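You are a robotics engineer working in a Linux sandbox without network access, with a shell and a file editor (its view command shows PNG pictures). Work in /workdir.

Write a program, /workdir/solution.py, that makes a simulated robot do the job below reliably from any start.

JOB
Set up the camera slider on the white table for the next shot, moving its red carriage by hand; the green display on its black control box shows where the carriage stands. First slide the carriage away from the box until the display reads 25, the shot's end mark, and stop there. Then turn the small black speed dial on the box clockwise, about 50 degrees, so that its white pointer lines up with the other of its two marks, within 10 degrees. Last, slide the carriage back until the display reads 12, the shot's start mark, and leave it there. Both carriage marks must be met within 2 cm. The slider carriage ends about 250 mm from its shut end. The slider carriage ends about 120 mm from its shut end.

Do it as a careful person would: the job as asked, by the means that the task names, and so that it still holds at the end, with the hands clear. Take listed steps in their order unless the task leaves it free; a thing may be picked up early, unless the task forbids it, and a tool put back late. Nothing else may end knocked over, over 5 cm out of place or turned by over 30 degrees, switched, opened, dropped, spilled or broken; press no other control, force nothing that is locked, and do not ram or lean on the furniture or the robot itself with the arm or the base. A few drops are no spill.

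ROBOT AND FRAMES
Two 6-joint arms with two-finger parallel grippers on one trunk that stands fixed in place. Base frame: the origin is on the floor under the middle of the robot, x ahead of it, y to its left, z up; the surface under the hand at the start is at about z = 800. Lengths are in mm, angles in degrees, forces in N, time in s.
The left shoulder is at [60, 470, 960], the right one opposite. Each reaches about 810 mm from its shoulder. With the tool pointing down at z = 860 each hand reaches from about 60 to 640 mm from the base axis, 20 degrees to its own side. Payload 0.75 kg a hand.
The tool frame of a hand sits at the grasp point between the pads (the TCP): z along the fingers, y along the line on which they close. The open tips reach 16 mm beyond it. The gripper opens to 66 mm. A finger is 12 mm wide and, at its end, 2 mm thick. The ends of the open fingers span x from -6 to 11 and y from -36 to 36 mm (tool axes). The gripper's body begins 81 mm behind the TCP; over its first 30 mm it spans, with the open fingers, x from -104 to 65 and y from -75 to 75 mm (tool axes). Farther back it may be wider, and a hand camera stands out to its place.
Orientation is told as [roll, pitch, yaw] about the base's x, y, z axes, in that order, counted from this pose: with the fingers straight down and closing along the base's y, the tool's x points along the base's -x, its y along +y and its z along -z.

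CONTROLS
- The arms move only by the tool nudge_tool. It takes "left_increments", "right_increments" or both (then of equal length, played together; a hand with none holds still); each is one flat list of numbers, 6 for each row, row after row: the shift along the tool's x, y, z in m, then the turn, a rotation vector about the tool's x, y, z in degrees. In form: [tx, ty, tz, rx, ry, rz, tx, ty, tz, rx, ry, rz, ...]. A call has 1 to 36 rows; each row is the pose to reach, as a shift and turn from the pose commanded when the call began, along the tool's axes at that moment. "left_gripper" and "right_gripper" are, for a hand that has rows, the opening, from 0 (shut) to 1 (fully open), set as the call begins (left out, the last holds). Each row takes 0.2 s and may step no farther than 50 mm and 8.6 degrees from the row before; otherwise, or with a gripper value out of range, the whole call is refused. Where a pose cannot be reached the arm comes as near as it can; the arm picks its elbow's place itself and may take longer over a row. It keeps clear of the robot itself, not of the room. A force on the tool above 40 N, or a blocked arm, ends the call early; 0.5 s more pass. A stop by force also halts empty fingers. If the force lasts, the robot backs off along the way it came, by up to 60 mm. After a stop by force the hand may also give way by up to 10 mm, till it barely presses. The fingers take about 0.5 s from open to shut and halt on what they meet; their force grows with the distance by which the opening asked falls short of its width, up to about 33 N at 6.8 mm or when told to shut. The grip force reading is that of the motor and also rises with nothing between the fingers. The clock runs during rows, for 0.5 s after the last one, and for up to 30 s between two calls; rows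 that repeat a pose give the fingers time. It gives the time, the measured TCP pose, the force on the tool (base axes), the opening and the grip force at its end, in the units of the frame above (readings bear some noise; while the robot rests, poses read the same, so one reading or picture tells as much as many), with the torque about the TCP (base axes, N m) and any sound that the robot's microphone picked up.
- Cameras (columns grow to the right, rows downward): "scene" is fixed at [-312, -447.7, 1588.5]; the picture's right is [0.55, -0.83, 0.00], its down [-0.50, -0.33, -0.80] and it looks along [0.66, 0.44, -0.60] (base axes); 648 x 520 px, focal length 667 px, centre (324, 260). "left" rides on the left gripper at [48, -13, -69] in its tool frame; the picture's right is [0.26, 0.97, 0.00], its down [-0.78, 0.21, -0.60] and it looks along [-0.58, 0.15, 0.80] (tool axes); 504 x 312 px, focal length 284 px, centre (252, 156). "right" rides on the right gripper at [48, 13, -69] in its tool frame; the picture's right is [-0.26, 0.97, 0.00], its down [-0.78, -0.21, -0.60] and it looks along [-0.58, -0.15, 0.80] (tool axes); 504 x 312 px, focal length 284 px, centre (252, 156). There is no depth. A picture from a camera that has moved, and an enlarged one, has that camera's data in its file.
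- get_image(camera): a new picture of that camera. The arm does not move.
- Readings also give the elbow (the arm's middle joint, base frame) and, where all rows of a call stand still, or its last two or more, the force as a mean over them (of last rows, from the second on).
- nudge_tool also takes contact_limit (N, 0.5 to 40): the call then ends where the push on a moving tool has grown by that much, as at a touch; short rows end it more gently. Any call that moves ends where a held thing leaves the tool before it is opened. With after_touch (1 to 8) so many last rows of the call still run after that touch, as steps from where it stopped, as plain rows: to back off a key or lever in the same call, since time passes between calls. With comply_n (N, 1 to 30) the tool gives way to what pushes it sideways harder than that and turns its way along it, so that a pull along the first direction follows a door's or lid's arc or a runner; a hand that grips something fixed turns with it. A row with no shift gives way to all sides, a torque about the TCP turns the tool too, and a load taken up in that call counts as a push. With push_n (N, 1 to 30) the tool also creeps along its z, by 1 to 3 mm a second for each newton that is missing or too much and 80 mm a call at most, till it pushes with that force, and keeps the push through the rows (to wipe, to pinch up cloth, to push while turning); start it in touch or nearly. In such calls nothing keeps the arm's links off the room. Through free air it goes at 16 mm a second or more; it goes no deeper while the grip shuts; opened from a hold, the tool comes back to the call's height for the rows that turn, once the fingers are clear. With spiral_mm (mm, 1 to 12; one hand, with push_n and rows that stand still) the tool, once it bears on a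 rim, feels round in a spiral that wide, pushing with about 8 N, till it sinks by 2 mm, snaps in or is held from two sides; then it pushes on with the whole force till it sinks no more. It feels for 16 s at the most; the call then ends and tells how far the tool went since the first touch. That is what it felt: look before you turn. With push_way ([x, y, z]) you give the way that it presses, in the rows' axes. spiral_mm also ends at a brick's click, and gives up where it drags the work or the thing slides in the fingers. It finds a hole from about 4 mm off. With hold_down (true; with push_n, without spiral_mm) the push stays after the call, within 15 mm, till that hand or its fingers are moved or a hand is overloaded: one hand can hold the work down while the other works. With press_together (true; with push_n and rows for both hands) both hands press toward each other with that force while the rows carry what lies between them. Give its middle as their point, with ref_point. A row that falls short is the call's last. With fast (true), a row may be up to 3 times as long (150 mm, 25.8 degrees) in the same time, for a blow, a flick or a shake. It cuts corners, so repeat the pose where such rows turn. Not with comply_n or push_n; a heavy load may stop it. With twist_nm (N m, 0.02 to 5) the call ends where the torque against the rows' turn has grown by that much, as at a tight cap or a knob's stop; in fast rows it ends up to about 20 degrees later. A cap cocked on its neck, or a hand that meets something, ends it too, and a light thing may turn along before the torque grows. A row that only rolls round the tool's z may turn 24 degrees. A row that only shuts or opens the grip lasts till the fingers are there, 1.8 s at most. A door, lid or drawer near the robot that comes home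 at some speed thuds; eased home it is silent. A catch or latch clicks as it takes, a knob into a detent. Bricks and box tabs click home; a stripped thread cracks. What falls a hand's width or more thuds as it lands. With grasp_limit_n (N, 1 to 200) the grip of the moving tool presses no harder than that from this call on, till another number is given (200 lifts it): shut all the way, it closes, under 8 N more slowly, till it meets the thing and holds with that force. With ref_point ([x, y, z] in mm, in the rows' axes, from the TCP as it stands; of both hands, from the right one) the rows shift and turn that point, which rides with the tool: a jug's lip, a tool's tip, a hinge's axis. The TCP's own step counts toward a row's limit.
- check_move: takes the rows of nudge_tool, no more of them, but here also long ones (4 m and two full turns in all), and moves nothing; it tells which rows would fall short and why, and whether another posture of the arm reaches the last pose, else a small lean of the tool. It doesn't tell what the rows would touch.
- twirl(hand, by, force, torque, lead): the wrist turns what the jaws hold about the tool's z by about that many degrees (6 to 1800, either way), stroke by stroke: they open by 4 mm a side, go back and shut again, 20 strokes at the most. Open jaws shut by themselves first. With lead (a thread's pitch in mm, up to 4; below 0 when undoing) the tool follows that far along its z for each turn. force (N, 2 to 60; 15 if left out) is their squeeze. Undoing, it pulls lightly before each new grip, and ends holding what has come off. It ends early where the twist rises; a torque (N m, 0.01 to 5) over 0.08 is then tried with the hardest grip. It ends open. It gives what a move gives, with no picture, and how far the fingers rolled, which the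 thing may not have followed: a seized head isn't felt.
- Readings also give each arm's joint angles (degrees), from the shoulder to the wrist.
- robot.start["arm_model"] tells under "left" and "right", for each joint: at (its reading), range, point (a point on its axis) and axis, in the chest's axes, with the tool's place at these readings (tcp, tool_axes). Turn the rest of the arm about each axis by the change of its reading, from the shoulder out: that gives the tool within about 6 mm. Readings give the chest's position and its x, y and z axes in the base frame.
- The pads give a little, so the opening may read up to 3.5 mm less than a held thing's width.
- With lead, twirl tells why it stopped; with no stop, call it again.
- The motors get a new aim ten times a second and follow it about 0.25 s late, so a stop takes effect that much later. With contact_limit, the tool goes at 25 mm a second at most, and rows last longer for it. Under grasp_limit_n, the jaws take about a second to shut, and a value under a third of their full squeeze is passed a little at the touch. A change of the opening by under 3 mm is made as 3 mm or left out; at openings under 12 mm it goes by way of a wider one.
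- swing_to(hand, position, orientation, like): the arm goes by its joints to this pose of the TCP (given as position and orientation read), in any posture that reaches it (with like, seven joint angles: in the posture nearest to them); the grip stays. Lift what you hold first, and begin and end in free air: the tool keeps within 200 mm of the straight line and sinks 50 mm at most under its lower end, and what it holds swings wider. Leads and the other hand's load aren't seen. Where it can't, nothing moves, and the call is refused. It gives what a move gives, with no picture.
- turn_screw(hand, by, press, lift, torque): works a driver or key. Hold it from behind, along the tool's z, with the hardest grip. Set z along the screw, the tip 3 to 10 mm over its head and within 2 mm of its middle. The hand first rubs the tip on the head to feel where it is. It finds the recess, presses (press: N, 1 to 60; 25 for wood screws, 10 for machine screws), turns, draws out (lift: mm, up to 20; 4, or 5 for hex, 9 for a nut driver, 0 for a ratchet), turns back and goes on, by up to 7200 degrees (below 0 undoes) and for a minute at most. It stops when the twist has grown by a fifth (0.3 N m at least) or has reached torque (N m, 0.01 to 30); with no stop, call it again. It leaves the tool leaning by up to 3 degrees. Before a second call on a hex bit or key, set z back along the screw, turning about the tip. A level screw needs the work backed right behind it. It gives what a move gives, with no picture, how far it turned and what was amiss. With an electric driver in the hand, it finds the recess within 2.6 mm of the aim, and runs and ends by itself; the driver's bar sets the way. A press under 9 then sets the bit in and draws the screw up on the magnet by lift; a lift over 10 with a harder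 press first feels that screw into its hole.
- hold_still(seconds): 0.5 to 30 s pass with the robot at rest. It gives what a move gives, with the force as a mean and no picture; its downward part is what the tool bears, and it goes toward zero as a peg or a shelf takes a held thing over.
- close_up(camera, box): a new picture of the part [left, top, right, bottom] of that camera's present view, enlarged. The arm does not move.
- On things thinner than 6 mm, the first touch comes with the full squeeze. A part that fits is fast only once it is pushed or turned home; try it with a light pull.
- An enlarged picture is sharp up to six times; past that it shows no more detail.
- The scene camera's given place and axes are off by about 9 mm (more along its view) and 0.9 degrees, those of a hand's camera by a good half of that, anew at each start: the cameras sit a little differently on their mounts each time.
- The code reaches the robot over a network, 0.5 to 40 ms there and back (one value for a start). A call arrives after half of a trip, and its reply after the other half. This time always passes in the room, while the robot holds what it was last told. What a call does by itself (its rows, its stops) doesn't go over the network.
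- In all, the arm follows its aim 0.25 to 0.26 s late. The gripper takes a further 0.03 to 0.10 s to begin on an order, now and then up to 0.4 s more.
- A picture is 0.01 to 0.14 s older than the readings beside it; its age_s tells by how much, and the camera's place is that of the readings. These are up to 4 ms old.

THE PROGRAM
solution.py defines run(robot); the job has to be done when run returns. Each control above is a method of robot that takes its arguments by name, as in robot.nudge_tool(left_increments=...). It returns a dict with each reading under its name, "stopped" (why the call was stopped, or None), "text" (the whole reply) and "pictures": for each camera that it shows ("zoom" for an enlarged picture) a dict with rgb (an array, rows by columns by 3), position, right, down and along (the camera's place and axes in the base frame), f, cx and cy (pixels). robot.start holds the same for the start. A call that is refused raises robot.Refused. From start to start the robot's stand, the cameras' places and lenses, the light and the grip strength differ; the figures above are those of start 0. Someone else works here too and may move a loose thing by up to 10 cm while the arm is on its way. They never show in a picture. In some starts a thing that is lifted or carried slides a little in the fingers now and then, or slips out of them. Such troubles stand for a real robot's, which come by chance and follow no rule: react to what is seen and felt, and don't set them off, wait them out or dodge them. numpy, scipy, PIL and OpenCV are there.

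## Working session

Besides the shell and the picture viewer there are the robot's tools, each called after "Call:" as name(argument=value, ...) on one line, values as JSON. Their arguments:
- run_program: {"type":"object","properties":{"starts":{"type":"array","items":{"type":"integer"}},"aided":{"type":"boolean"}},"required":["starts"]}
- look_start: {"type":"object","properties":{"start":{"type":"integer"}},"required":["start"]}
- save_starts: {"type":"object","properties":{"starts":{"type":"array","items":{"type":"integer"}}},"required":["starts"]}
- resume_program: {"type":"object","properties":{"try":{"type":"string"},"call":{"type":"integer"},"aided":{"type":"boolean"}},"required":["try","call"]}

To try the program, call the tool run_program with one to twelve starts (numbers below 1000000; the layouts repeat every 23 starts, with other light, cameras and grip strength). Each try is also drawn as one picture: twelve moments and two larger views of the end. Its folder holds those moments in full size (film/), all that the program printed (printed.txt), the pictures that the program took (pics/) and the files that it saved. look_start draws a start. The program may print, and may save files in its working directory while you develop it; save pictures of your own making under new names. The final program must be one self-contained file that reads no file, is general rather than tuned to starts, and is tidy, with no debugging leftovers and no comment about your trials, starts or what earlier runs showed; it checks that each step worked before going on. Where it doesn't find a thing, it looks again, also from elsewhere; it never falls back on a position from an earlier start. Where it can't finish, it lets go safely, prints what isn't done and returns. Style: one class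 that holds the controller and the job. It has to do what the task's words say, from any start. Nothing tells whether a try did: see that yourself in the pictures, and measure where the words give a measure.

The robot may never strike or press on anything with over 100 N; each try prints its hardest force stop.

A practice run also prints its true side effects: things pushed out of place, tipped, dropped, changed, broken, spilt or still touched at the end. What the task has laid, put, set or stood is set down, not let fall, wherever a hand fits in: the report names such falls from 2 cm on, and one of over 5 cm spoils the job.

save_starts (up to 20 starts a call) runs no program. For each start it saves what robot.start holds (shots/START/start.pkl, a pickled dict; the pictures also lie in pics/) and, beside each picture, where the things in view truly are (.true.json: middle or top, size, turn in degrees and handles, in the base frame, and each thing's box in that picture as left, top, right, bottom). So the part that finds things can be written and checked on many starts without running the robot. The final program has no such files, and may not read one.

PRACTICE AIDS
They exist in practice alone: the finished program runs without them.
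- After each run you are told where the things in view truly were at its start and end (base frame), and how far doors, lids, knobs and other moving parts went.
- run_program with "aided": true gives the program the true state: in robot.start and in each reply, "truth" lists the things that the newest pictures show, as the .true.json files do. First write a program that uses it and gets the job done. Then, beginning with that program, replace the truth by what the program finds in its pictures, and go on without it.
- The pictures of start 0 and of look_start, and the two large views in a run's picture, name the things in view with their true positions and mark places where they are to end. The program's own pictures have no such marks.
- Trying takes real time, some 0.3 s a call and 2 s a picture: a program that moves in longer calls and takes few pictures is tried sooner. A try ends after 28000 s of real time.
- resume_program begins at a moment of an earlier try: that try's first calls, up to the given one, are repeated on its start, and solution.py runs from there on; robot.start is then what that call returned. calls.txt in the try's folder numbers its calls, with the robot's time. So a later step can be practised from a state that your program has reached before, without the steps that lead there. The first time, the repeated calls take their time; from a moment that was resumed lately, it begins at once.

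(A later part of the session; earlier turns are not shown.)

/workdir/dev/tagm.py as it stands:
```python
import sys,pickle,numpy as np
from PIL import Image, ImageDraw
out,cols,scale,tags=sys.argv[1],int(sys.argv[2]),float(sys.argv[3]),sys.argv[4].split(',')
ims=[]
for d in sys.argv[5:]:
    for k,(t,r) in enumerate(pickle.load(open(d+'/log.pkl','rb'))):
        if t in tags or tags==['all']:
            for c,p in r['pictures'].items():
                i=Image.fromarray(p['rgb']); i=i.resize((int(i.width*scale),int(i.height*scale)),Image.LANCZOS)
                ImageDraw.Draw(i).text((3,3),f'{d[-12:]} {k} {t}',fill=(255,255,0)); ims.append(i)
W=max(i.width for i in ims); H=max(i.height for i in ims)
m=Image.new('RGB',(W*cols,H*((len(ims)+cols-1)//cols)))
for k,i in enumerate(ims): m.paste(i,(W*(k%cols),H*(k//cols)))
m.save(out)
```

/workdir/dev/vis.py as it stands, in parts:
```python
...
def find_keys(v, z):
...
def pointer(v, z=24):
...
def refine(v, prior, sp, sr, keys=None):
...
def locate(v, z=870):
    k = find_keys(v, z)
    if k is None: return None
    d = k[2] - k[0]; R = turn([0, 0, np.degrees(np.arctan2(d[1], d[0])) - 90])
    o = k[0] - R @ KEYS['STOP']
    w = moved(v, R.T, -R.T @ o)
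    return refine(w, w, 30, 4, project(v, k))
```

```bash
cd /workdir; cat > dev/core.py <<'E'
import cv2
import numpy as np
from scipy.spatial.transform import Rotation

KEYS = {"STOP": (-74.5, 0.1, 10), "B": (-74.7, 60.3, 10), "A": (-75.2, 115, 10)}
SCREWS = [(x, y, 1.5) for x in (-103, 33) for y in (-33, 143)]
DISPLAY = (10, 95, 1)
BOX_TOP = 860
TIP = np.array([4.0, 0.0, 16.0])
HANDS = ("left", "right")


class Core:
    def __init__(self, robot):
        self.robot = robot
        self.reading = robot.start
        self.aim = {hand: self.read_pose(hand) for hand in HANDS}
        self.mount, self.true_mount = {}, {}
        for hand in HANDS:
            view = self.view_of(robot.start["pictures"][hand])
            place, axes = self.read_pose(hand)
            self.mount[hand] = self.moved(view, axes.T, -axes.T @ place)
            self.true_mount[hand] = self.mount[hand]["p"]
        self.heading = np.eye(3)
        self.fix = {hand: (np.eye(3), np.zeros(3)) for hand in HANDS}

    # ---- geometry

    @staticmethod
    def turn(vector):
        return Rotation.from_rotvec(vector, degrees=True).as_matrix()

    @staticmethod
    def turn_of(matrix):
        return Rotation.from_matrix(matrix).as_rotvec(degrees=True)

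    @classmethod
    def attitude(cls, roll=0, pitch=0, yaw=0, spin=0):
        axes = Rotation.from_euler("xyz", [roll, pitch, yaw], degrees=True).as_matrix()
        return axes @ cls.turn([0, 0, spin]) @ np.diag([-1.0, 1.0, -1.0])

    @staticmethod
    def view_of(picture):
        return dict(rgb=picture["rgb"], p=np.array(picture["position"], float), f=picture["f"],
                    R=np.array([picture["right"], picture["down"], picture["along"]], float).T,
                    c=np.array([picture["cx"], picture["cy"]], float))

    @staticmethod
    def moved(view, rotation, shift):
        return dict(view, R=rotation @ view["R"], p=rotation @ view["p"] + shift)

    @staticmethod
    def project(view, points):
        local = (np.asarray(points, float) - view["p"]) @ view["R"]
        return view["c"] + view["f"] * local[..., :2] / np.maximum(local[..., 2:], 1e-3)

    # ---- arms

    def read_pose(self, hand):
        axes = self.attitude(*self.reading[hand + "_orientation"])
        return np.array(self.reading[hand + "_position"], float) + axes @ TIP, axes

    def pose(self, hand):
        place, axes = self.read_pose(hand)
        twist, offset = self.fix[hand]
        return self.heading @ place + offset, twist @ axes

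    def command(self, hand, place, axes, speed=150, spin=35, grip=None, **options):
        start, frame = self.aim[hand]
        shift, twist = frame.T @ (place - start), self.turn_of(frame.T @ axes)
        count = int(np.clip(np.ceil(5 * max(np.linalg.norm(shift) / speed, np.linalg.norm(twist) / spin)), 1, 35))
        rows = []
        for part in np.r_[1:count + 1, count] / count:
            rows += [*(part * shift + TIP - self.turn(part * twist) @ TIP) / 1000, *part * twist]
        options[hand + "_increments"] = [float(value) for value in rows]
        if grip is not None:
            options[hand + "_gripper"] = grip
        self.reading = self.robot.nudge_tool(**options)
        done = not self.reading["stopped"] and "out of reach" not in self.reading["text"]
        self.aim[hand] = (place, axes) if done else self.read_pose(hand)
        return done

    def go(self, hand, place, axes, **options):
        twist, offset = self.fix[hand]
        return self.command(hand, self.heading.T @ (np.asarray(place, float) - offset), twist.T @ axes, **options)

    def step(self, hand, place, axes, **options):
        now, facing = self.pose(hand)
        aim, frame = self.aim[hand]
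        return self.command(hand, aim + self.heading.T @ (place - now), frame @ facing.T @ axes, **options)

    def settle(self, hand, place, axes, tolerance=2.0, **options):
        for _ in range(14):
            if np.all(np.abs(self.pose(hand)[0] - place) < tolerance):
                return True
            if not self.step(hand, np.asarray(place, float), axes, speed=50, **options):
                break
        return False

    # ---- pictures

    def placed(self, hand, view):
        """A hand camera's view in the slider's frame, as the arm's readings and their correction give it."""
        mount = self.mount[hand]
        axes = view["R"] @ mount["R"].T
        place = view["p"] - axes @ mount["p"]
        twist, offset = self.fix[hand]
        return dict(view, R=twist @ view["R"], p=self.heading @ place + offset + twist @ axes @ self.true_mount[hand])

    def correct(self, hand, read, true):
        mount = self.mount[hand]
        axes = read["R"] @ mount["R"].T
        twist = true["R"] @ read["R"].T
        place = true["p"] - twist @ axes @ self.true_mount[hand]
        self.fix[hand] = twist, place - self.heading @ (read["p"] - axes @ mount["p"])

    def picture(self, camera, box=None):
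        reply = self.robot.get_image(camera=camera) if box is None else self.robot.close_up(camera=camera, box=box)
        return self.view_of(next(iter(reply["pictures"].values())))

    def frame_around(self, view, points, margin):
        pixels = self.project(view, points)
        size = 2 * view["c"]
        zoom = np.clip(((np.ptp(pixels, axis=0) + 2 * margin) / size).max(), 1 / 6, 1)
        corner = np.clip((pixels.min(0) + pixels.max(0) - zoom * size) / 2, 0, (1 - zoom) * size)
        return [int(value) for value in np.r_[corner, corner + zoom * size]]

    def match_finger(self, view, image, side, reach):
        y = side * 33.0
        outline = np.array([(12.9, y + side * 12, -25), (7.9, y + side * 1.5, 0), (7.9, y, 0), (-2.1, y, 0),
                            (-10.3, y + side * 2, -25), (-10.3, y + side * 50, -25)])
        end = outline[2:4].mean(0)
        centre = self.project(view, end)
        shape = np.full((176, 176), 255, np.uint8)
        cv2.fillPoly(shape, [np.rint((self.project(view, outline) - centre + 22) * 4 - .5).astype(np.int32)], 0)
        shape = cv2.resize(shape, (44, 44), interpolation=cv2.INTER_AREA).astype(np.float32)
        patch = cv2.getRectSubPix(image, (44 + 2 * reach,) * 2, tuple(centre - .5))
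        _, score, _, at = cv2.minMaxLoc(cv2.matchTemplate(patch, shape, cv2.TM_CCOEFF_NORMED))
        return end, centre + at - reach, score

    def calibrate(self, hand, image):
        from scipy.optimize import least_squares
        view = self.mount[hand]
        for reach in (50, 5, 3):
            ends, pixels, scores = zip(*(self.match_finger(view, image, side, reach) for side in (-1, 1)))
            best = least_squares(lambda p: (self.project(dict(view, p=p), ends) - pixels).ravel(), view["p"])
            view = dict(view, p=best.x)
        print('calibrate', hand, (best.x - self.mount[hand]['p']).round(1), np.round(scores, 2), best.fun.round(1))
        if min(scores) < .92 or np.abs(best.fun).max() > 3.5 or np.linalg.norm(best.x - self.mount[hand]["p"]) > 22:
            return False
        self.true_mount[hand] = best.x
        return True
E
cat > dev/dbg.py <<'E'

import pickle
np.set_printoptions(precision=1, suppress=True, linewidth=220)
class Dbg(Core):
    def __init__(s, robot):
        Core.__init__(s, robot); s.log = []; s.tag = ''; s.now = {}
    def note(s, r):
        t = r.get('truth') or []
        if isinstance(t, dict): t = t.get('things', [])
        for x in t:
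            if 'now' in x and 'slider' in x['name']: s.now[x['name'][-4:]] = x['now']
    def command(s, hand, place, axes, **o):
        done = Core.command(s, hand, place, axes, **o); r = s.reading; s.note(r)
        p, R = s.pose(hand)
        print(f"  t{r['clock']} {hand[0]} tip{p} rpy{Rotation.from_matrix(R @ np.diag([-1,1,-1.])).as_euler('xyz', degrees=True)} lag{s.aim[hand][0]-s.read_pose(hand)[0]} F{r[hand+'_ft_force']} M{r[hand+'_moment']} w{r[hand+'_grip_width']} g{r[hand+'_gripper_force']} {s.now}", '' if done else 'NOT DONE ' + str(r['stopped']))
        extra = [l for l in r['text'].split('\n') if not l.startswith(('clock', 'left_', 'right_', 'chest', 'truth')) and 'joints allow' not in l]
        if extra: print('     ', extra)
        return done
    def picture(s, camera, box=None):
        reply = s.robot.get_image(camera=camera) if box is None else s.robot.close_up(camera=camera, box=box)
        s.note(reply); reply['read'] = {k: v for k, v in s.reading.items() if k != 'pictures'}; reply['now'] = dict(s.now)
        s.log.append((s.tag, reply))
        return s.view_of(next(iter(reply["pictures"].values())))
    def dump(s):
        pickle.dump(s.log, open('log.pkl', 'wb'))
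    def scene(s):
        k = find_keys(s.view_of(s.robot.start['pictures']['scene']), 870)
        d = k[2] - k[0]; s.heading = s.turn([0, 0, 90 - np.degrees(np.arctan2(d[1], d[0]))])
        s.fix = {h: (s.heading, np.array(KEYS['STOP']) - s.heading @ k[0]) for h in HANDS}
    def sight(s, hand, wide=False):
        read = s.picture(hand); guess = s.placed(hand, read)
        out = None
        if wide:
            out = locate(guess, 10)
        if out is None:
            out = refine(guess, guess, 10, 2)
        v, found = out
        if len(found) >= 3:
            box = s.frame_around(v, SCREWS, 15)
            if box[2] - box[0] < 400:
                read = s.picture(hand, box); z = dict(read, R=v['R'], p=v['p'])
                v, found = refine(z, s.placed(hand, read), 15, 3)
        if len(found) >= 4: s.correct(hand, read, v)
        print('sight', hand, list(found), 'E', s.turn_of(s.fix[hand][0]), 'd', s.fix[hand][1], 'tip', s.pose(hand)[0], 'ptr', pointer(v))
        return v
E
cat > dev/r8.py <<'E'
def run(robot):
    j = Dbg(robot)
    try: job(j)
    finally: j.dump()
def job(j):
    A = j.attitude
    j.scene()
    j.tag = 'cal'
    j.go('right', [30, -270, 190], A(0, -10, 0), grip=1)
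    j.calibrate('right', j.picture('right')['rgb'].mean(2).astype(np.float32))
    j.tag = 'park'
    j.go('left', [-30, 230, 170], A(0, 0, -100), grip=1)
    park = j.sight('left', True)
    j.tag = 'look'
    for y, z, roll, pitch in ((-160, 150, -5, -12), (-160, 120, -15, -12), (-160, 120, 0, 0), (-300, 150, 0, 0), (-300, 150, 15, 0), (-440, 150, 5, 0), (-440, 150, 15, 0), (-440, 220, 15, 0), (-160, 120, -5, -12)):
        j.go('right', [-40, y, z], A(roll, pitch, 0, 90)); j.sight('right', True)
    j.tag = 'near'
    j.go('right', [-42, -85, 100], A(-5, -12), grip=0)
    j.go('right', [-42, -80, 30], A(-5, -12)); j.settle('right', [-42, -80, 30], A(-5, -12), 3)
    j.picture('left'); j.picture('right')
    j.step('right', np.array([-42, -80, -10.]), A(-5, -12), speed=40); j.settle('right', [-42, -80, -13], A(-5, -12), 3)
    j.step('right', np.array([-42, -92, -14.]), A(-15, -12), speed=40, spin=12)
    j.picture('left'); j.picture('right'); j.picture('scene')
    disp = j.frame_around(park, np.array(DISPLAY) + [(a, b, 0) for a in (-14, 14) for b in (-36, 36)], 6)
    for y in np.r_[-102, -110, -114, -118, -122, -126, -136:-300:-20, -304, -308, -312]:
        j.step('right', np.array([-42, y, -14.]), A(-15, -12), speed=40)
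        j.tag = 'disp'; j.picture('left', disp)
        if y in (-126, -216, -312):
            j.tag = 'push'; j.picture('left'); j.picture('right'); j.picture('scene')
    j.step('right', np.array([-42, -285, -10.]), A(-15, -12), speed=40)
    j.go('right', [-42, -270, 130], A(-5, -12))
    j.tag = 'disp'; j.picture('left', disp)
E
cat dev/vis.py dev/core.py dev/dbg.py dev/r8.py > solution.py; python -c "import ast;ast.parse(open('solution.py').read())"
```

```text
(no output)
```

Call:
run_program(starts=[1], aided=true)

```text
start 1: the program ran to its end; ended at 56 s after 90 calls; force stops 0; side effects: none; picture: runs/008_start1/film.png
truly, at the start (base frame, mm): slider carriage middle [329.0, -60.0, 870.0], slid to 40.0 (shut 0.0, open 600.0); camera slider speed dial middle [355.0, 95.0, 871.0], turned to 0.0 degrees (shut 0.0, open 50.0); camera slider stop key middle [280.0, 95.0, 867.0], slid to -0.0 (shut 0.0, open 3.0); camera slider far end key middle [280.0, 155.0, 867.0], slid to -0.0 (shut 0.0, open 3.0); camera slider start end key middle [280.0, 210.0, 867.0], slid to -0.0 (shut 0.0, open 3.0)
truly, at the end (base frame, mm): slider carriage middle [329.0, -272.0, 870.0], slid to 251.8 (shut 0.0, open 600.0); camera slider speed dial middle [355.0, 95.0, 871.0], turned to 0.0 degrees (shut 0.0, open 50.0); camera slider start end key middle [280.0, 210.0, 867.0], slid to -0.0 (shut 0.0, open 3.0); camera slider far end key middle [280.0, 155.0, 867.0], slid to -0.0 (shut 0.0, open 3.0); camera slider stop key middle [280.0, 95.0, 867.0], slid to -0.0 (shut 0.0, open 3.0)
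truly, parts that move: slider carriage slides from 0 (shut) to 600 (open) mm: 40 at the start, 40 to 251.8 on the way, 251.8 at the end; camera slider speed dial turns from 0 (shut) to 50 (open) degrees: 0 at the start, 0 to 0 on the way, 0 at the end; camera slider stop key slides from 0 (shut) to 3 (open) mm: -0 at the start, -0 to -0 on the way, -0 at the end; camera slider far end key slides from 0 (shut) to 3 (open) mm: -0 at the start, -0 to -0 on the way, -0 at the end; camera slider start end key slides from 0 (shut) to 3 (open) mm: -0 at the start, -0 to -0 on the way, -0 at the end
, -0.17] w0.0 g25.6 {'iage': 64.5, 'dial': 0.0, ' key': -0.0} 
  t39.1 r tip[ -41.6 -135.2  -12.1] rpy[-15.  -12.2  -0.2] lag[ 1.6 -2.5 12. ] F[12.4, 28.6, -1.6] M[-0.23, 0.22, -0.18] w0.0 g25.6 {'iage': 73.7, 'dial': 0.0, ' key': -0.0} 
  t40.4 r tip[ -41.8 -156.2  -11.8] rpy[-14.5 -12.    0.1] lag[ 1.4 -2.3  9.9] F[10.6, 26.6, -1.0] M[-0.22, 0.26, -0.17] w0.0 g26.6 {'iage': 94.6, 'dial': 0.0, ' key': -0.0} 
  t41.8 r tip[ -42.1 -174.1  -11.6] rpy[-14.8 -11.7  -0.1] lag[ 1.6 -4.2  7.5] F[9.0, 24.4, 0.0] M[-0.19, 0.21, -0.2] w0.0 g25.8 {'iage': 112.4, 'dial': 0.0, ' key': -0.0} 
  t43.1 r tip[ -42.6 -196.1  -11.3] rpy[-14.7 -12.1   0.2] lag[ 2.2 -4.1  4.8] F[7.7, 21.9, 0.5] M[-0.22, 0.24, -0.19] w0.0 g26.1 {'iage': 134.3, 'dial': 0.0, ' key': -0.0} 
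  t44.4 r tip[ -42.6 -214.1  -11.4] rpy[-14.7 -12.4  -0.1] lag[ 2.8 -6.   2.2] F[7.2, 20.7, 3.1] M[-0.21, 0.3, -0.26] w0.0 g26.3 {'iage': 152.3, 'dial': 0.0, ' key': -0.0} 
  t45.8 r tip[ -42.3 -235.2  -13.4] rpy[-14.7 -12.   -0.2] lag[ 3.  -6.8  1.6] F[5.7, 20.4, 4.2] M[-0.13, 0.25, -0.25] w0.0 g25.0 {'iage': 173.6, 'dial': 0.0, ' key': -0.0} 
  t47.1 r tip[ -42.6 -255.7  -13.7] rpy[-14.7 -11.9  -0.3] lag[ 3.6 -7.1  1.3] F[5.0, 19.2, 4.0] M[-0.18, 0.28, -0.29] w0.0 g26.1 {'iage': 194.5, 'dial': 0.0, ' key': -0.0} 
  t48.5 r tip[ -42.1 -275.9  -14.6] rpy[-15.2 -11.7   0.1] lag[ 3.7 -7.2  1.9] F[3.8, 18.5, 2.9] M[-0.28, 0.22, -0.23] w0.0 g25.8 {'iage': 214.6, 'dial': 0.0, ' key': -0.0} 
  t49.8 r tip[ -42.5 -296.1  -14.9] rpy[-15.1 -12.    0.4] lag[ 4.2 -7.1  2.8] F[0.5, 12.3, -0.3] M[0.03, -0.08, 0.01] w0.0 g25.8 {'iage': 235.1, 'dial': 0.0, ' key': -0.0} 
  t50.7 r tip[ -42.7 -304.3  -14.7] rpy[-15.2 -11.8  -0. ] lag[ 4.9 -6.7  3.5] F[3.7, 18.2, 0.4] M[-0.2, 0.18, -0.19] w0.0 g25.7 {'iage': 243.0, 'dial': 0.0, ' key': -0.0} 
  t51.6 r tip[ -42.6 -307.7  -14.8] rpy[-15.  -11.8  -0. ] lag[ 5.5 -7.   4.3] F[2.2, 18.1, 0.9] M[-0.2, 0.3, -0.34] w0.0 g26.0 {'iage': 246.7, 'dial': 0.0, ' key': -0.0} 
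  t52.6 r tip[ -41.7 -312.5  -15.1] rpy[-15.2 -11.8  -0. ] lag[ 5.1 -6.6  5.4] F[4.3, 18.4, -1.0] M[-0.19, 0.25, -0.28] w0.0 g25.9 {'iage': 251.6, 'dial': 0.0, ' key': -0.0} 
  t54.1 r tip[ -37.1 -294.2   -2.7] rpy[-14.7 -12.9  -0.3] lag[ 0.1  2.5 -1.9] F[-7.2, -14.3, -0.8] M[0.28, -0.16, 0.19] w0.0 g25.9 {'iage': 251.8, 'dial': 0.0, ' key': -0.0} 
  t55.9 r tip[ -42.9 -270.2  119.9] rpy[ -6.4 -11.    0.3] lag[ 0.9  0.3 10.1] F[-0.5, -0.9, -9.6] M[0.26, -0.25, 0.09] w0.0 g26.3 {'iage': 251.8, 'dial': 0.0, ' key': -0.0}
```

```bash
cd /workdir; head -60 runs/008_start1/printed.txt | cut -c1-260; python dev/tagm.py a.png 3 1 near,push runs/008_start1; python dev/tagm.py b.png 6 0.55 disp,look,park runs/008_start1
```

```text
  t1.6 r tip[  29.1 -270.1  195. ] rpy[  0.5 -10.3  -0.2] lag[ 0.9  0.1 -5. ] F[-2.1, -1.9, 2.6] M[-0.19, 0.12, -0.07] w65.9 g0.0 {'iage': 40.0, 'dial': 0.0, ' key': -0.0} 
calibrate right [-5.1 -3.7  2.1] [1. 1.] [-0.1 -0.6  0.1  0.5]
  t5.3 l tip[-29.1 228.8 166.4] rpy[ -0.6  -0.1 -99.7] lag[-0.9  1.2  3.6] F[12.6, -10.0, 5.7] M[0.32, 0.2, 0.02] w65.9 g0.1 {'iage': 40.0, 'dial': 0.0, ' key': -0.0} 
sight left ['STOP', 'B', 'A', 0, 1, 2, 3] E [-2.1  1.8 -2.8] d [-358.2  -91.4 -853.7] tip [-31.4 206.4 172.7] ptr (array([ 5.7,  1.9, 24. ]), np.float64(25.57824854222346), np.float64(23.36), np.float64(8.244454052015797))
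  t8.8 r tip[ -40.4 -163.8  151.6] rpy[-12.    5.   88.6] lag[ 0.4  3.8 -1.6] F[-8.5, -17.0, -6.4] M[-0.22, 0.1, -0.08] w65.9 g0.0 {'iage': 40.0, 'dial': 0.0, ' key': -0.0} 
sight right ['STOP', 'B', 'A', 0, 1, 2, 3] E [ 2.8  1.2 -2.1] d [-356.8  -84.5 -859.3] tip [ -41.3 -179.2  152.3] ptr (array([ 5.5,  2.3, 24. ]), np.float64(25.442724499514057), np.float64(19.76), np.float64(8.237663030707061))
  t10.0 r tip[ -40.3 -161.5  121.9] rpy[-12.4  14.5  86.7] lag[ 0.3  1.5 -1.9] F[-9.2, -22.8, -7.3] M[0.39, -0.02, 0.07] w65.9 g0.2 {'iage': 40.0, 'dial': 0.0, ' key': -0.0} 
sight right ['STOP', 0, 2] E [ 2.8  1.2 -2.1] d [-356.8  -84.5 -859.3] tip [ -40.3 -161.5  121.9] ptr (array([ 5.6,  2.3, 24. ]), np.float64(26.242336435912506), np.float64(20.04), np.float64(8.145707440789009))
  t11.4 r tip[ -39.2 -158.5  107.2] rpy[ 0.8  1.7 90. ] lag[-0.7 -1.5 12.8] F[12.5, 22.6, 3.9] M[-0.37, 0.08, -0.04] w65.9 g0.1 {'iage': 40.0, 'dial': 0.0, ' key': -0.0} 
sight right ['STOP', 'B', 'A', 0, 1, 2, 3] E [ 2.4  1.1 -2.4] d [-356.9  -84.4 -858.2] tip [ -39.4 -158.5  108.3] ptr (array([ 5.4,  2.3, 24. ]), np.float64(25.221132981536183), np.float64(19.32), np.float64(8.079096780094304))
  t13.3 r tip[ -38.8 -298.1  142.7] rpy[ 0.8  0.9 89.9] lag[-1.2 -1.9  7.3] F[12.0, 14.0, 4.6] M[-0.32, 0.18, -0.03] w65.9 g0.1 {'iage': 40.0, 'dial': 0.0, ' key': -0.0} 
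sight right ['STOP', 'B', 'A', 0, 1, 2] E [ 2.5  0.8 -2.5] d [-353.8  -84.3 -859.4] tip [ -35.7 -298.   141.5] ptr (array([ 5.5,  2.2, 24. ]), np.float64(24.96622878576398), np.float64(19.68), np.float64(8.071666320300269))
  t14.7 r tip[ -38.1 -298.9  144.9] rpy[  0.6 -14.3  89.9] lag[-1.9 -1.1  5.1] F[12.2, 11.4, 4.5] M[-0.32, 0.2, 0.07] w65.9 g0.2 {'iage': 40.0, 'dial': 0.0, ' key': -0.0} 
sight right ['STOP', 'B', 'A', 0, 1, 2, 3] E [ 2.4  1.1 -2.6] d [-352.7  -84.6 -857.2] tip [ -37.  -299.3  147.2] ptr (array([ 5.4,  2.1, 24. ]), np.float64(25.44177588994652), np.float64(19.84), np.float64(8.237669244452686))
  t16.6 r tip[ -37.6 -437.7  147.2] rpy[ 0.4 -5.4 89.9] lag[-2.3 -2.3  2.8] F[12.5, 6.5, 2.5] M[0.26, -0.27, -0.07] w65.9 g0.0 {'iage': 40.0, 'dial': 0.0, ' key': -0.0} 
sight right ['STOP', 'B', 'A', 0, 1, 3] E [ 2.2  0.1 -2.6] d [-350.2  -84.3 -858.9] tip [ -35.1 -437.4  145.5] ptr (array([ 5.5,  2.5, 24. ]), np.float64(26.720000942523004), np.float64(21.400000000000002), np.float64(8.232086485791775))
  t17.8 r tip[ -38.8 -439.4  147.9] rpy[  0.7 -14.8  89.8] lag[-1.2 -0.6  2.1] F[12.8, 5.3, 4.6] M[-0.21, 0.27, 0.1] w65.9 g0.1 {'iage': 40.0, 'dial': 0.0, ' key': -0.0} 
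sight right ['STOP', 'B', 'A', 0, 1, 3] E [ 2.   0.3 -2.6] d [-349.   -85.5 -857.9] tip [ -37.6 -440.6  148.8] ptr (array([ 5.5,  2.2, 24. ]), np.float64(26.2504710842747), np.float64(21.32), np.float64(8.406015634193228))
  t19.2 r tip[ -39.7 -440.5  211.7] rpy[  1.2 -15.   89.9] lag[-0.3  0.4  8.3] F[-0.5, 1.1, -8.6] M[-0.01, -0.37, -0.02] w65.9 g0.1 {'iage': 40.0, 'dial': 0.0, ' key': -0.0} 
sight right ['STOP', 'B', 'A', 0, 1, 2, 3] E [ 2.1  0.3 -2.3] d [-349.1  -85.2 -858.4] tip [ -39.7 -440.2  211.2] ptr (array([ 5.5,  2.2, 24. ]), np.float64(25.696236081170102), np.float64(22.36), np.float64(8.496081437839578))
  t22.1 r tip[ -40.7 -161.6  122.7] rpy[-11.9   4.7  89. ] lag[ 0.7  1.6 -2.7] F[-8.2, -18.8, -6.8] M[0.33, -0.04, 0.14] w65.9 g0.2 {'iage': 40.0, 'dial': 0.0, ' key': -0.0} 
sight right ['STOP', 'B', 'A', 0, 1, 2, 3] E [ 2.8  1.4 -2.1] d [-357.3  -84.7 -859.4] tip [ -49.  -161.2  121.7] ptr (array([ 5.6,  2.4, 24. ]), np.float64(25.22449475988768), np.float64(20.36), np.float64(8.345191350270495))
  t25.5 r tip[-42.2 -86.1 102.1] rpy[ -5.1 -12.1   0. ] lag[ 0.1  1.1 -2.1] F[-10.8, -29.1, -8.4] M[0.27, -0.1, 0.14] w0.0 g25.6 {'iage': 40.0, 'dial': 0.0, ' key': -0.0} 
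  t26.8 r tip[-40.  -78.7  36.3] rpy[ -4.7 -12.3  -0.3] lag[-2.  -1.4 -6.3] F[3.0, 5.8, 5.4] M[-0.28, 0.21, -0.13] w0.0 g26.1 {'iage': 40.0, 'dial': 0.0, ' key': -0.0} 
  t27.8 r tip[-41.2 -80.   30. ] rpy[ -5.1 -12.1   0. ] lag[-2.8 -1.4 -6.3] F[2.3, 4.9, 6.2] M[-0.35, 0.03, -0.12] w0.0 g25.4 {'iage': 40.0, 'dial': 0.0, ' key': -0.0} 
  t29.7 r tip[-42.7 -80.2 -10.8] rpy[ -4.8 -11.9  -0. ] lag[-2.1 -1.2 -5.5] F[2.0, 5.0, 5.4] M[-0.25, 0.23, -0.07] w0.0 g25.7 {'iage': 40.0, 'dial': 0.0, ' key': -0.0} 
  t31.4 r tip[-43.3 -94.  -18.4] rpy[-15.3 -11.7   0.1] lag[-0.8  0.8 -1.1] F[-10.9, -27.6, -1.1] M[0.34, 0.03, 0.08] w0.0 g25.4 {'iage': 40.0, 'dial': 0.0, ' key': -0.0} 
  t32.6 r tip[ -45.1 -100.6  -28.2] rpy[-16.  -11.4   0.6] lag[ 2.3 -0.6 13.1] F[12.0, 31.9, -0.9] M[-0.35, 0.22, -0.19] w0.0 g25.7 {'iage': 41.0, 'dial': 0.0, ' key': -0.0} 
  t33.9 r tip[ -44.4 -110.   -21.5] rpy[-15.8 -11.4   0.2] lag[ 4.7 -0.5 20.6] F[10.9, 31.3, -7.0] M[-0.32, 0.03, -0.15] w0.0 g25.4 {'iage': 49.6, 'dial': 0.0, ' key': -0.0} 
  t35.1 r tip[ -41.4 -114.4  -12.4] rpy[-14.9 -12.1  -0.1] lag[ 4.1 -0.  19. ] F[11.1, 31.0, -4.0] M[-0.22, 0.15, -0.14] w0.0 g25.7 {'iage': 52.8, 'dial': 0.0, ' key': -0.0} 
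  t36.1 r tip[ -41.2 -116.4  -12.3] rpy[-14.7 -12.4   0.1] lag[ 3.3 -1.7 17.3] F[11.1, 31.8, -4.5] M[-0.25, 0.26, -0.18] w0.0 g25.2 {'iage': 54.9, 'dial': 0.0, ' key': -0.0} 
  t37.0 r tip[ -41.4 -122.   -12.2] rpy[-14.8 -12.2   0. ] lag[ 2.7 -1.7 15.5] F[11.4, 30.0, -3.7] M[-0.32, -0.03, -0.09] w0.0 g26.1 {'iage': 60.3, 'dial': 0.0, ' key': -0.0} 
  t37.9 r tip[ -41.3 -126.   -12.4] rpy[-15.  -12.1  -0.2] lag[ 2.  -1.7 13.9] F[11.9, 29.6, -2.2] M[-0.25, 0.23, -0.17] w0.0 g25.6 {'iage': 64.5, 'dial': 0.0, ' key': -0.0} 
  t39.1 r tip[ -41.6 -135.2  -12.1] rpy[-15.  -12.2  -0.2] lag[ 1.6 -2.5 12. ] F[12.4, 28.6, -1.6] M[-0.23, 0.22, -0.18] w0.0 g25.6 {'iage': 73.7, 'dial': 0.0, ' key': -0.0} 
  t40.4 r tip[ -41.8 -156.2  -11.8] rpy[-14.5 -12.    0.1] lag[ 1.4 -2.3  9.9] F[10.6, 26.6, -1.0] M[-0.22, 0.26, -0.17] w0.0 g26.6 {'iage': 94.6, 'dial': 0.0, ' key': -0.0} 
  t41.8 r tip[ -42.1 -174.1  -11.6] rpy[-14.8 -11.7  -0.1] lag[ 1.6 -4.2  7.5] F[9.0, 24.4, 0.0] M[-0.19, 0.21, -0.2] w0.0 g25.8 {'iage': 112.4, 'dial': 0.0, ' key': -0.0} 
  t43.1 r tip[ -42.6 -196.1  -11.3] rpy[-14.7 -12.1   0.2] lag[ 2.2 -4.1  4.8] F[7.7, 21.9, 0.5] M[-0.22, 0.24, -0.19] w0.0 g26.1 {'iage': 134.3, 'dial': 0.0, ' key': -0.0} 
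  t44.4 r tip[ -42.6 -214.1  -11.4] rpy[-14.7 -12.4  -0.1] lag[ 2.8 -6.   2.2] F[7.2, 20.7, 3.1] M[-0.21, 0.3, -0.26] w0.0 g26.3 {'iage': 152.3, 'dial': 0.0, ' key': -0.0} 
  t45.8 r tip[ -42.3 -235.2  -13.4] rpy[-14.7 -12.   -0.2] lag[ 3.  -6.8  1.6] F[5.7, 20.4, 4.2] M[-0.13, 0.25, -0.25] w0.0 g25.0 {'iage': 173.6, 'dial': 0.0, ' key': -0.0} 
  t47.1 r tip[ -42.6 -255.7  -13.7] rpy[-14.7 -11.9  -0.3] lag[ 3.6 -7.1  1.3] F[5.0, 19.2, 4.0] M[-0.18, 0.28, -0.29] w0.0 g26.1 {'iage': 194.5, 'dial': 0.0, ' key': -0.0} 
  t48.5 r tip[ -42.1 -275.9  -14.6] rpy[-15.2 -11.7   0.1] lag[ 3.7 -7.2  1.9] F[3.8, 18.5, 2.9] M[-0.28, 0.22, -0.23] w0.0 g25.8 {'iage': 214.6, 'dial': 0.0, ' key': -0.0} 
  t49.8 r tip[ -42.5 -296.1  -14.9] rpy[-15.1 -12.    0.4] lag[ 4.2 -7.1  2.8] F[0.5, 12.3, -0.3] M[0.03, -0.08, 0.01] w0.0 g25.8 {'iage': 235.1, 'dial': 0.0, ' key': -0.0} 
  t50.7 r tip[ -42.7 -304.3  -14.7] rpy[-15.2 -11.8  -0. ] lag[ 4.9 -6.7  3.5] F[3.7, 18.2, 0.4] M[-0.2, 0.18, -0.19] w0.0 g25.7 {'iage': 243.0, 'dial': 0.0, ' key': -0.0} 
  t51.6 r tip[ -42.6 -307.7  -14.8] rpy[-15.  -11.8  -0. ] lag[ 5.5 -7.   4.3] F[2.2, 18.1, 0.9] M[-0.2, 0.3, -0.34] w0.0 g26.0 {'iage': 246.7, 'dial': 0.0, ' key': -0.0} 
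  t52.6 r tip[ -41.7 -312.5  -15.1] rpy[-15.2 -11.8  -0. ] lag[ 5.1 -6.6  5.4] F[4.3, 18.4, -1.0] M[-0.19, 0.25, -0.28] w0.0 g25.9 {'iage': 251.6, 'dial': 0.0, ' key': -0.0} 
  t54.1 r tip[ -37.1 -294.2   -2.7] rpy[-14.7 -12.9  -0.3] lag[ 0.1  2.5 -1.9] F[-7.2, -14.3, -0.8] M[0.28, -0.16, 0.19] w0.0 g25.9 {'iage': 251.8, 'dial': 0.0, ' key': -0.0} 
  t55.9 r tip[ -42.9 -270.2  119.9] rpy[ -6.4 -11.    0.3] lag[ 0.9  0.3 10.1] F[-0.5, -0.9, -9.6] M[0.26, -0.25, 0.09] w0.0 g26.3 {'iage': 251.8, 'dial': 0.0, ' key': -0.0} 
```

View /workdir/a.png

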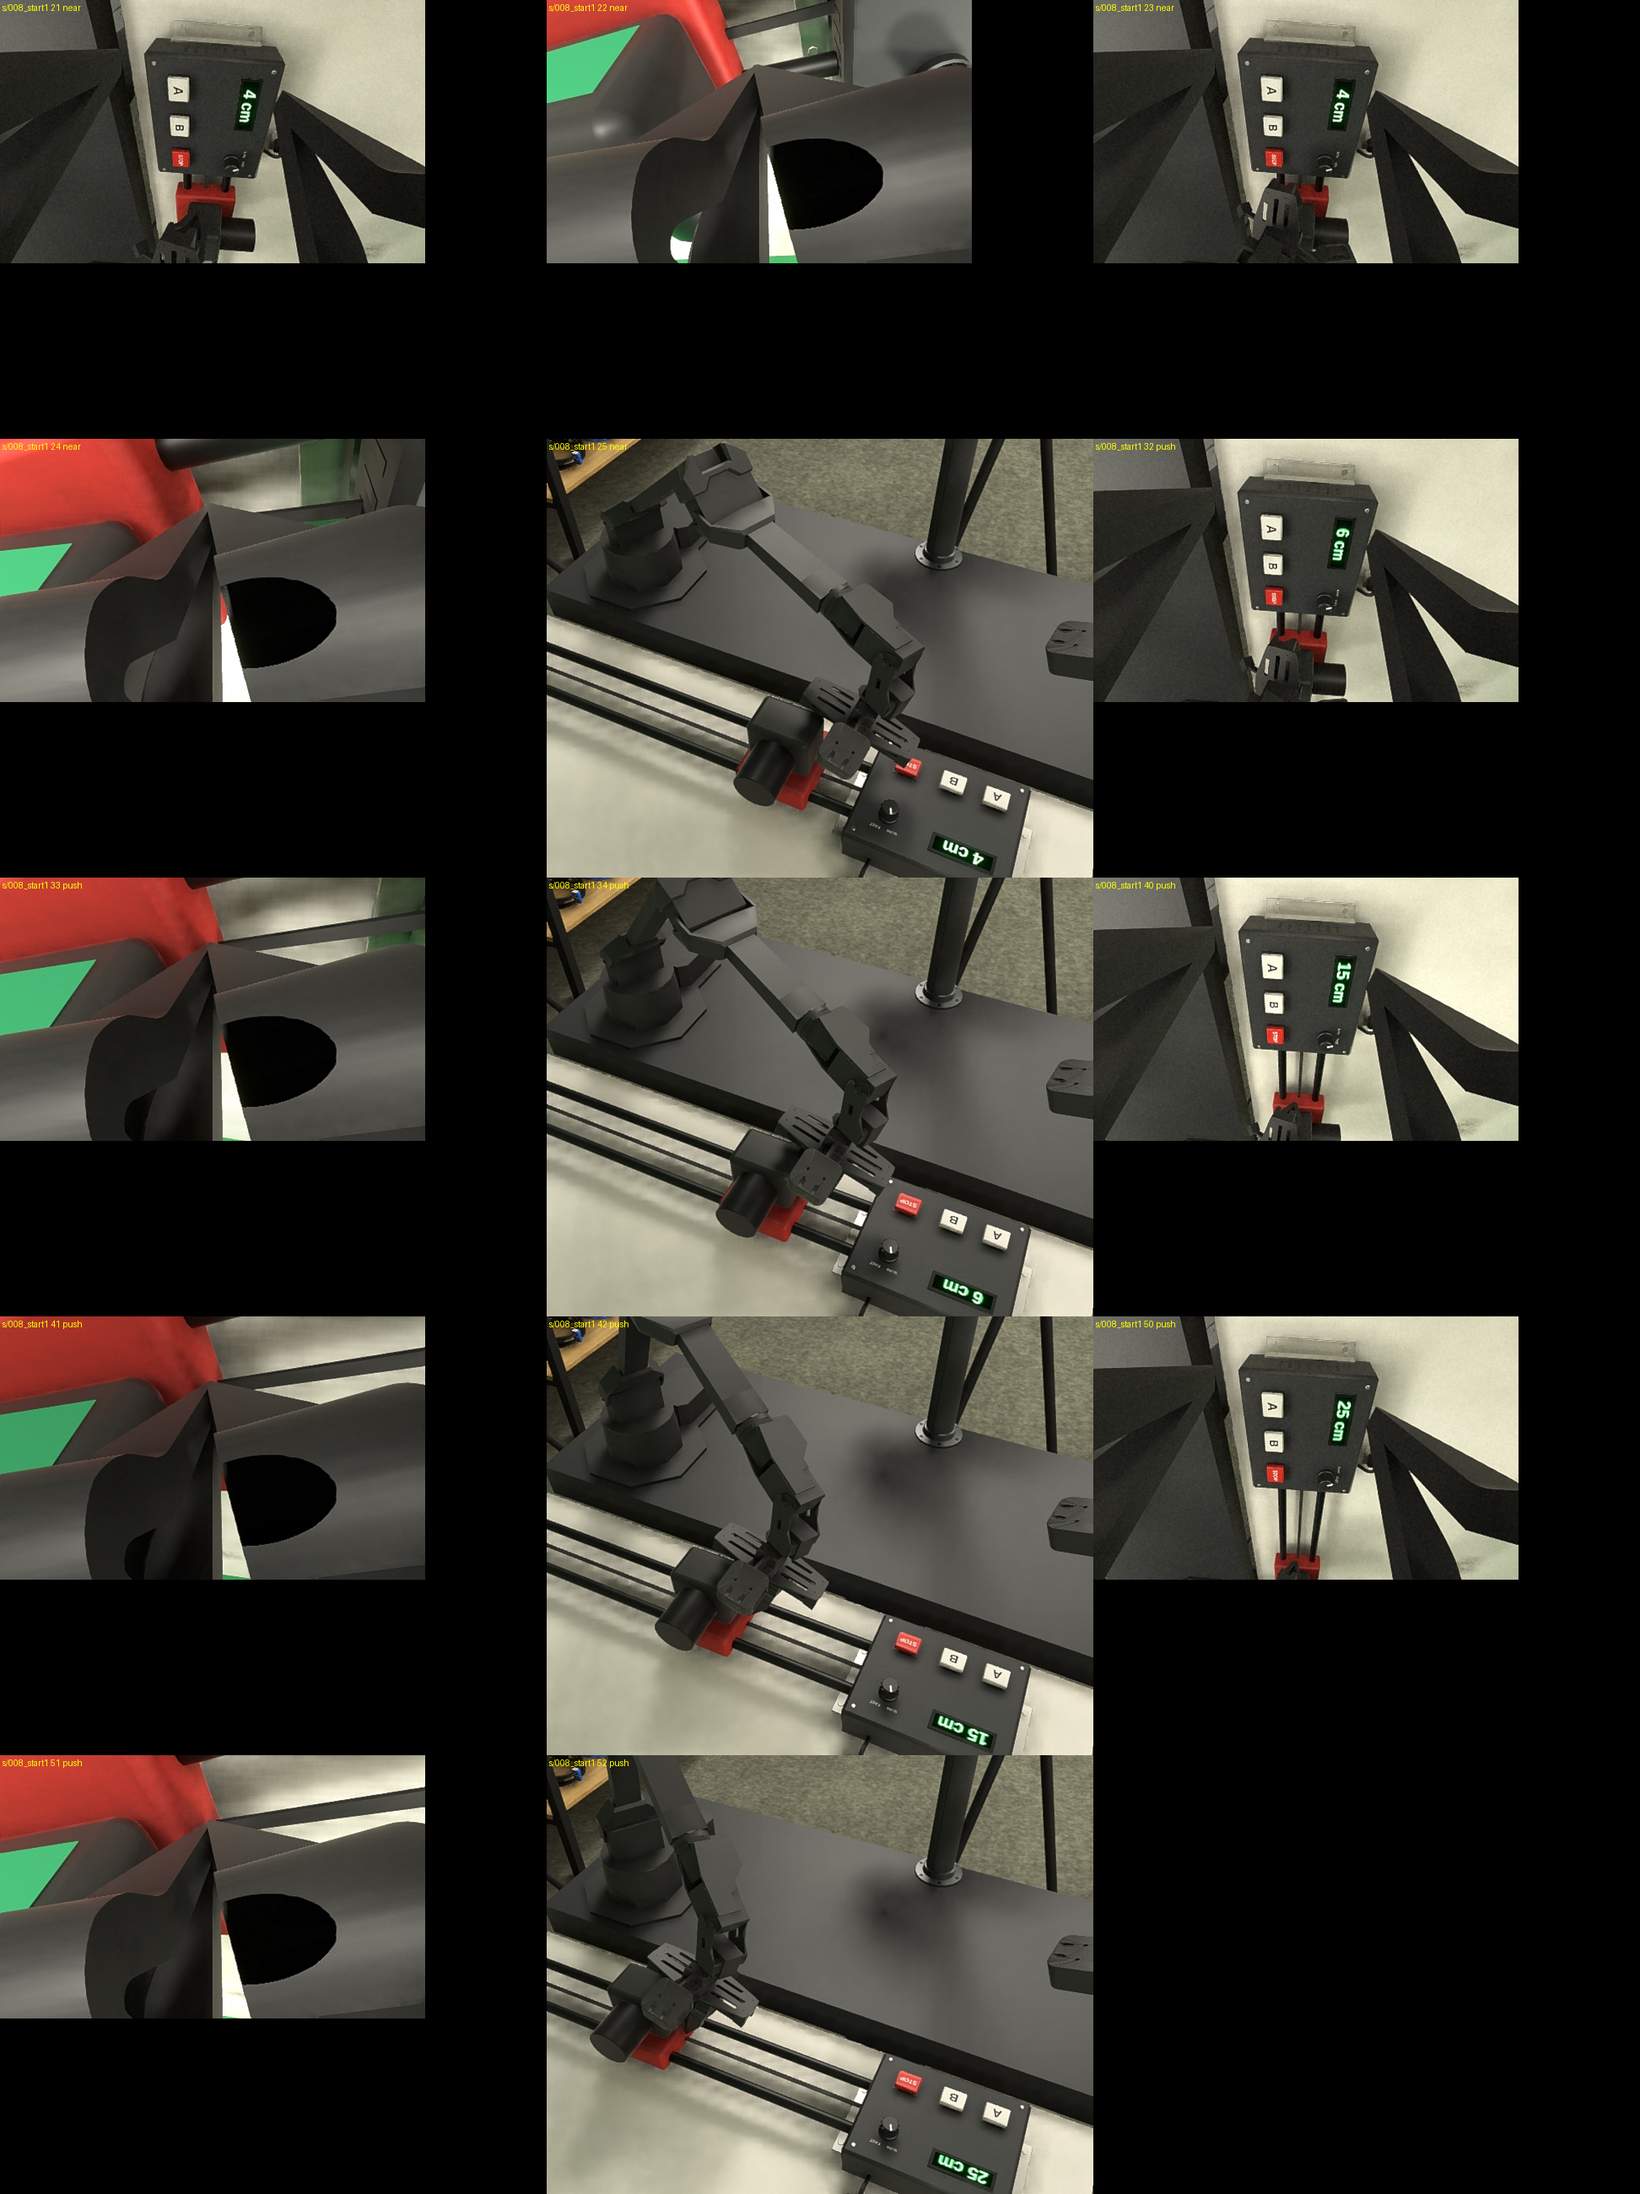

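View /workdir/b.png

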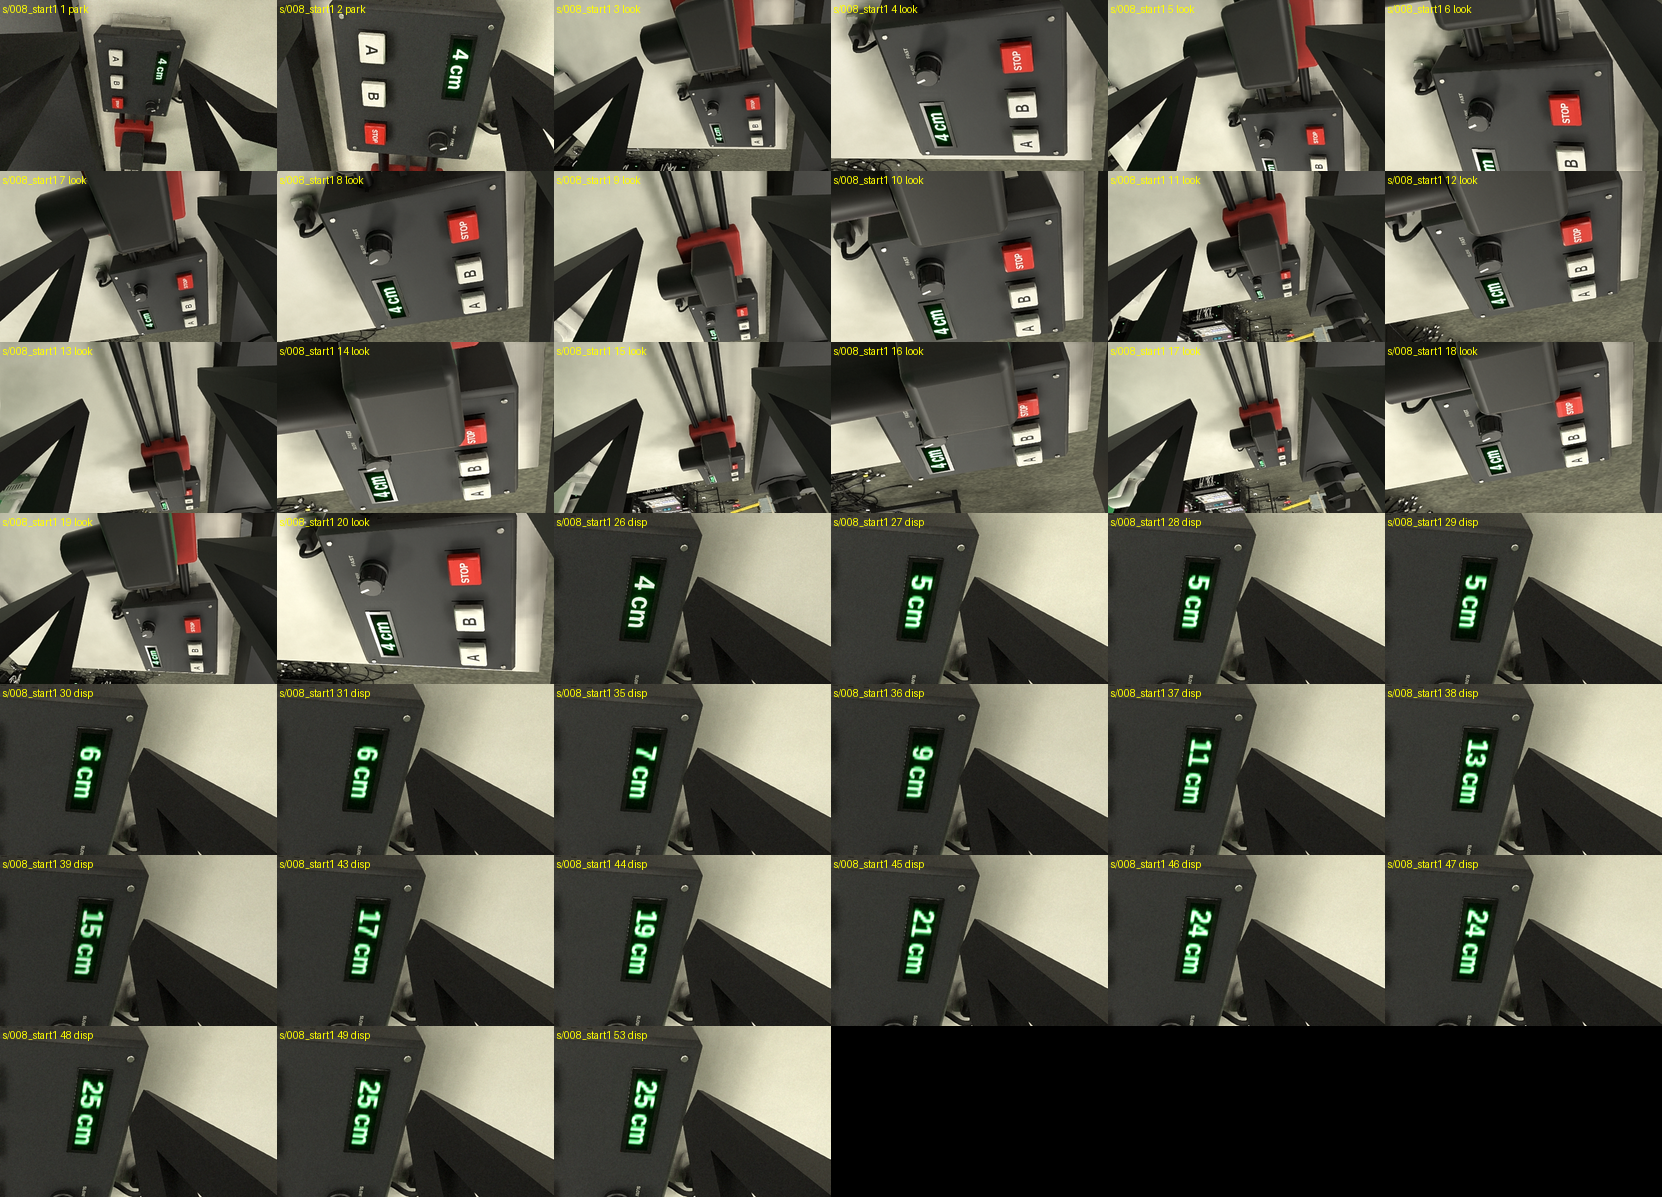

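```bash
cd /workdir; cat > dev/r9.py <<'E'
def run(robot):
    j = Dbg(robot)
    try: job(j)
    finally: j.dump()
def push(j, park, s0, s1, way):
    A = j.attitude; X, Z = -50, -12
    pitch = -24 if way < 0 else -8
    R = A(15 * way, pitch)
    touch = lambda s: -115 - s - way * 53.5
    y = touch(s0) - way * 16
    j.tag = 'near'
    j.go('right', [X, y, 95], A(0, pitch), grip=0)
    j.go('right', [X, y, 15], R, speed=70)
    j.settle('right', np.array([X, y, 15.]), R, 3)
    j.step('right', np.array([X, y, Z + 2.]), R, speed=40); j.settle('right', np.array([X, y, Z]), R, 3)
    j.picture('right'); j.picture('scene')
    disp = j.frame_around(park, np.array(DISPLAY) + [(a, b, 0) for a in (-14, 14) for b in (-36, 36)], 6)
    stride = 3
    while way * (touch(s1) - y) > .1:
        y += way * min(stride, way * (touch(s1) - y))
        j.step('right', np.array([X, y, Z]), R, speed=40)
        if np.abs(j.pose('right')[0] - [X, y, Z])[[0, 2]].max() > 3:
            j.settle('right', np.array([X, y, Z]), R, (3, 8, 3)); stride = max(3, stride / 2)
        else: stride = min(2 * stride, 19)
        if stride > 10: j.tag = 'disp'; j.picture('left', disp)
    j.tag = 'push'; j.picture('right'); j.picture('scene')
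    j.step('right', np.array([X, y - way * 22, Z + 12]), R, speed=40)
    j.go('right', [X, y - way * 30, 130], A(0, pitch))
    j.tag = 'disp'; j.picture('left', disp)
def job(j):
    A = j.attitude
    j.scene()
    j.tag = 'cal'
    j.go('right', [30, -270, 190], A(0, -10, 0), grip=1)
    j.calibrate('right', j.picture('right')['rgb'].mean(2).astype(np.float32))
    j.go('left', [-30, 60, 190], A(0, -15, -25), grip=1)
    j.calibrate('left', j.picture('left')['rgb'].mean(2).astype(np.float32))
    j.tag = 'park'
    j.go('left', [-20, 230, 170], A(0, 0, -100))
    park = j.sight('left', True)
    j.tag = 'look'
    j.go('right', [-40, -160, 140], A(0, -12, 0, 90)); j.sight('right', True)
    push(j, park, 40, 250, -1)
    j.tag = 'dial'
    j.go('left', [-20, 100, 170], A(0, 0, 0))
    j.go('left', [0, 0, 110], A(0, 0, 90)); j.sight('left')
    j.go('left', [0, 0, 45], A(0, 0, 90)); j.settle('left', np.array([0, 0, 45.]), A(0, 0, 90), (2, 2, 6)); j.sight('left')
    j.step('left', np.array([0, 0, 32.]), A(0, 0, 90), grip=.7); j.settle('left', np.array([0, 0, 32.]), A(0, 0, 90), (1.5, 1.5, 4))
    j.step('left', np.array([0, 0, 9.]), A(0, 0, 90), speed=30); j.settle('left', np.array([0, 0, 7.]), A(0, 0, 90), (1.5, 1.5, 2))
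    j.picture('left')
    j.command('left', *j.aim['left'], grip=0, grasp_limit_n=15); j.command('left', *j.aim['left']); j.command('left', *j.aim['left'])
    j.tag = 'turn'; j.picture('left')
    for k in (10, 10, 10, 10, 5, 5, 3, 3):
        p, R = j.aim['left']; E = j.fix['left'][0]
        j.command('left', p, E.T @ j.turn([0, 0, -k]) @ E @ R, spin=20); j.picture('left')
    j.command('left', *j.aim['left'], grip=.7); j.command('left', *j.aim['left'])
    j.step('left', np.array([0, 0, 60.]), j.pose('left')[1], speed=50)
    j.tag = 'dial'; j.go('left', [0, 0, 100], A(0, 0, 80), grip=1); j.sight('left')
    j.go('left', [-20, 100, 170], A(0, 0, 0))
    j.tag = 'park'
    j.go('left', [-20, 230, 170], A(0, 0, -100))
    park = j.sight('left', True)
    j.tag = 'look'
    j.go('right', [-50, -430, 200], A(10, -5, 0, 90), grip=1); j.sight('right', True)
    push(j, park, 250, 120, 1)
E
cat dev/vis.py dev/core.py dev/dbg.py dev/r9.py > solution.py; python -c "import ast;ast.parse(open('solution.py').read())"
```

```text
(no output)
```

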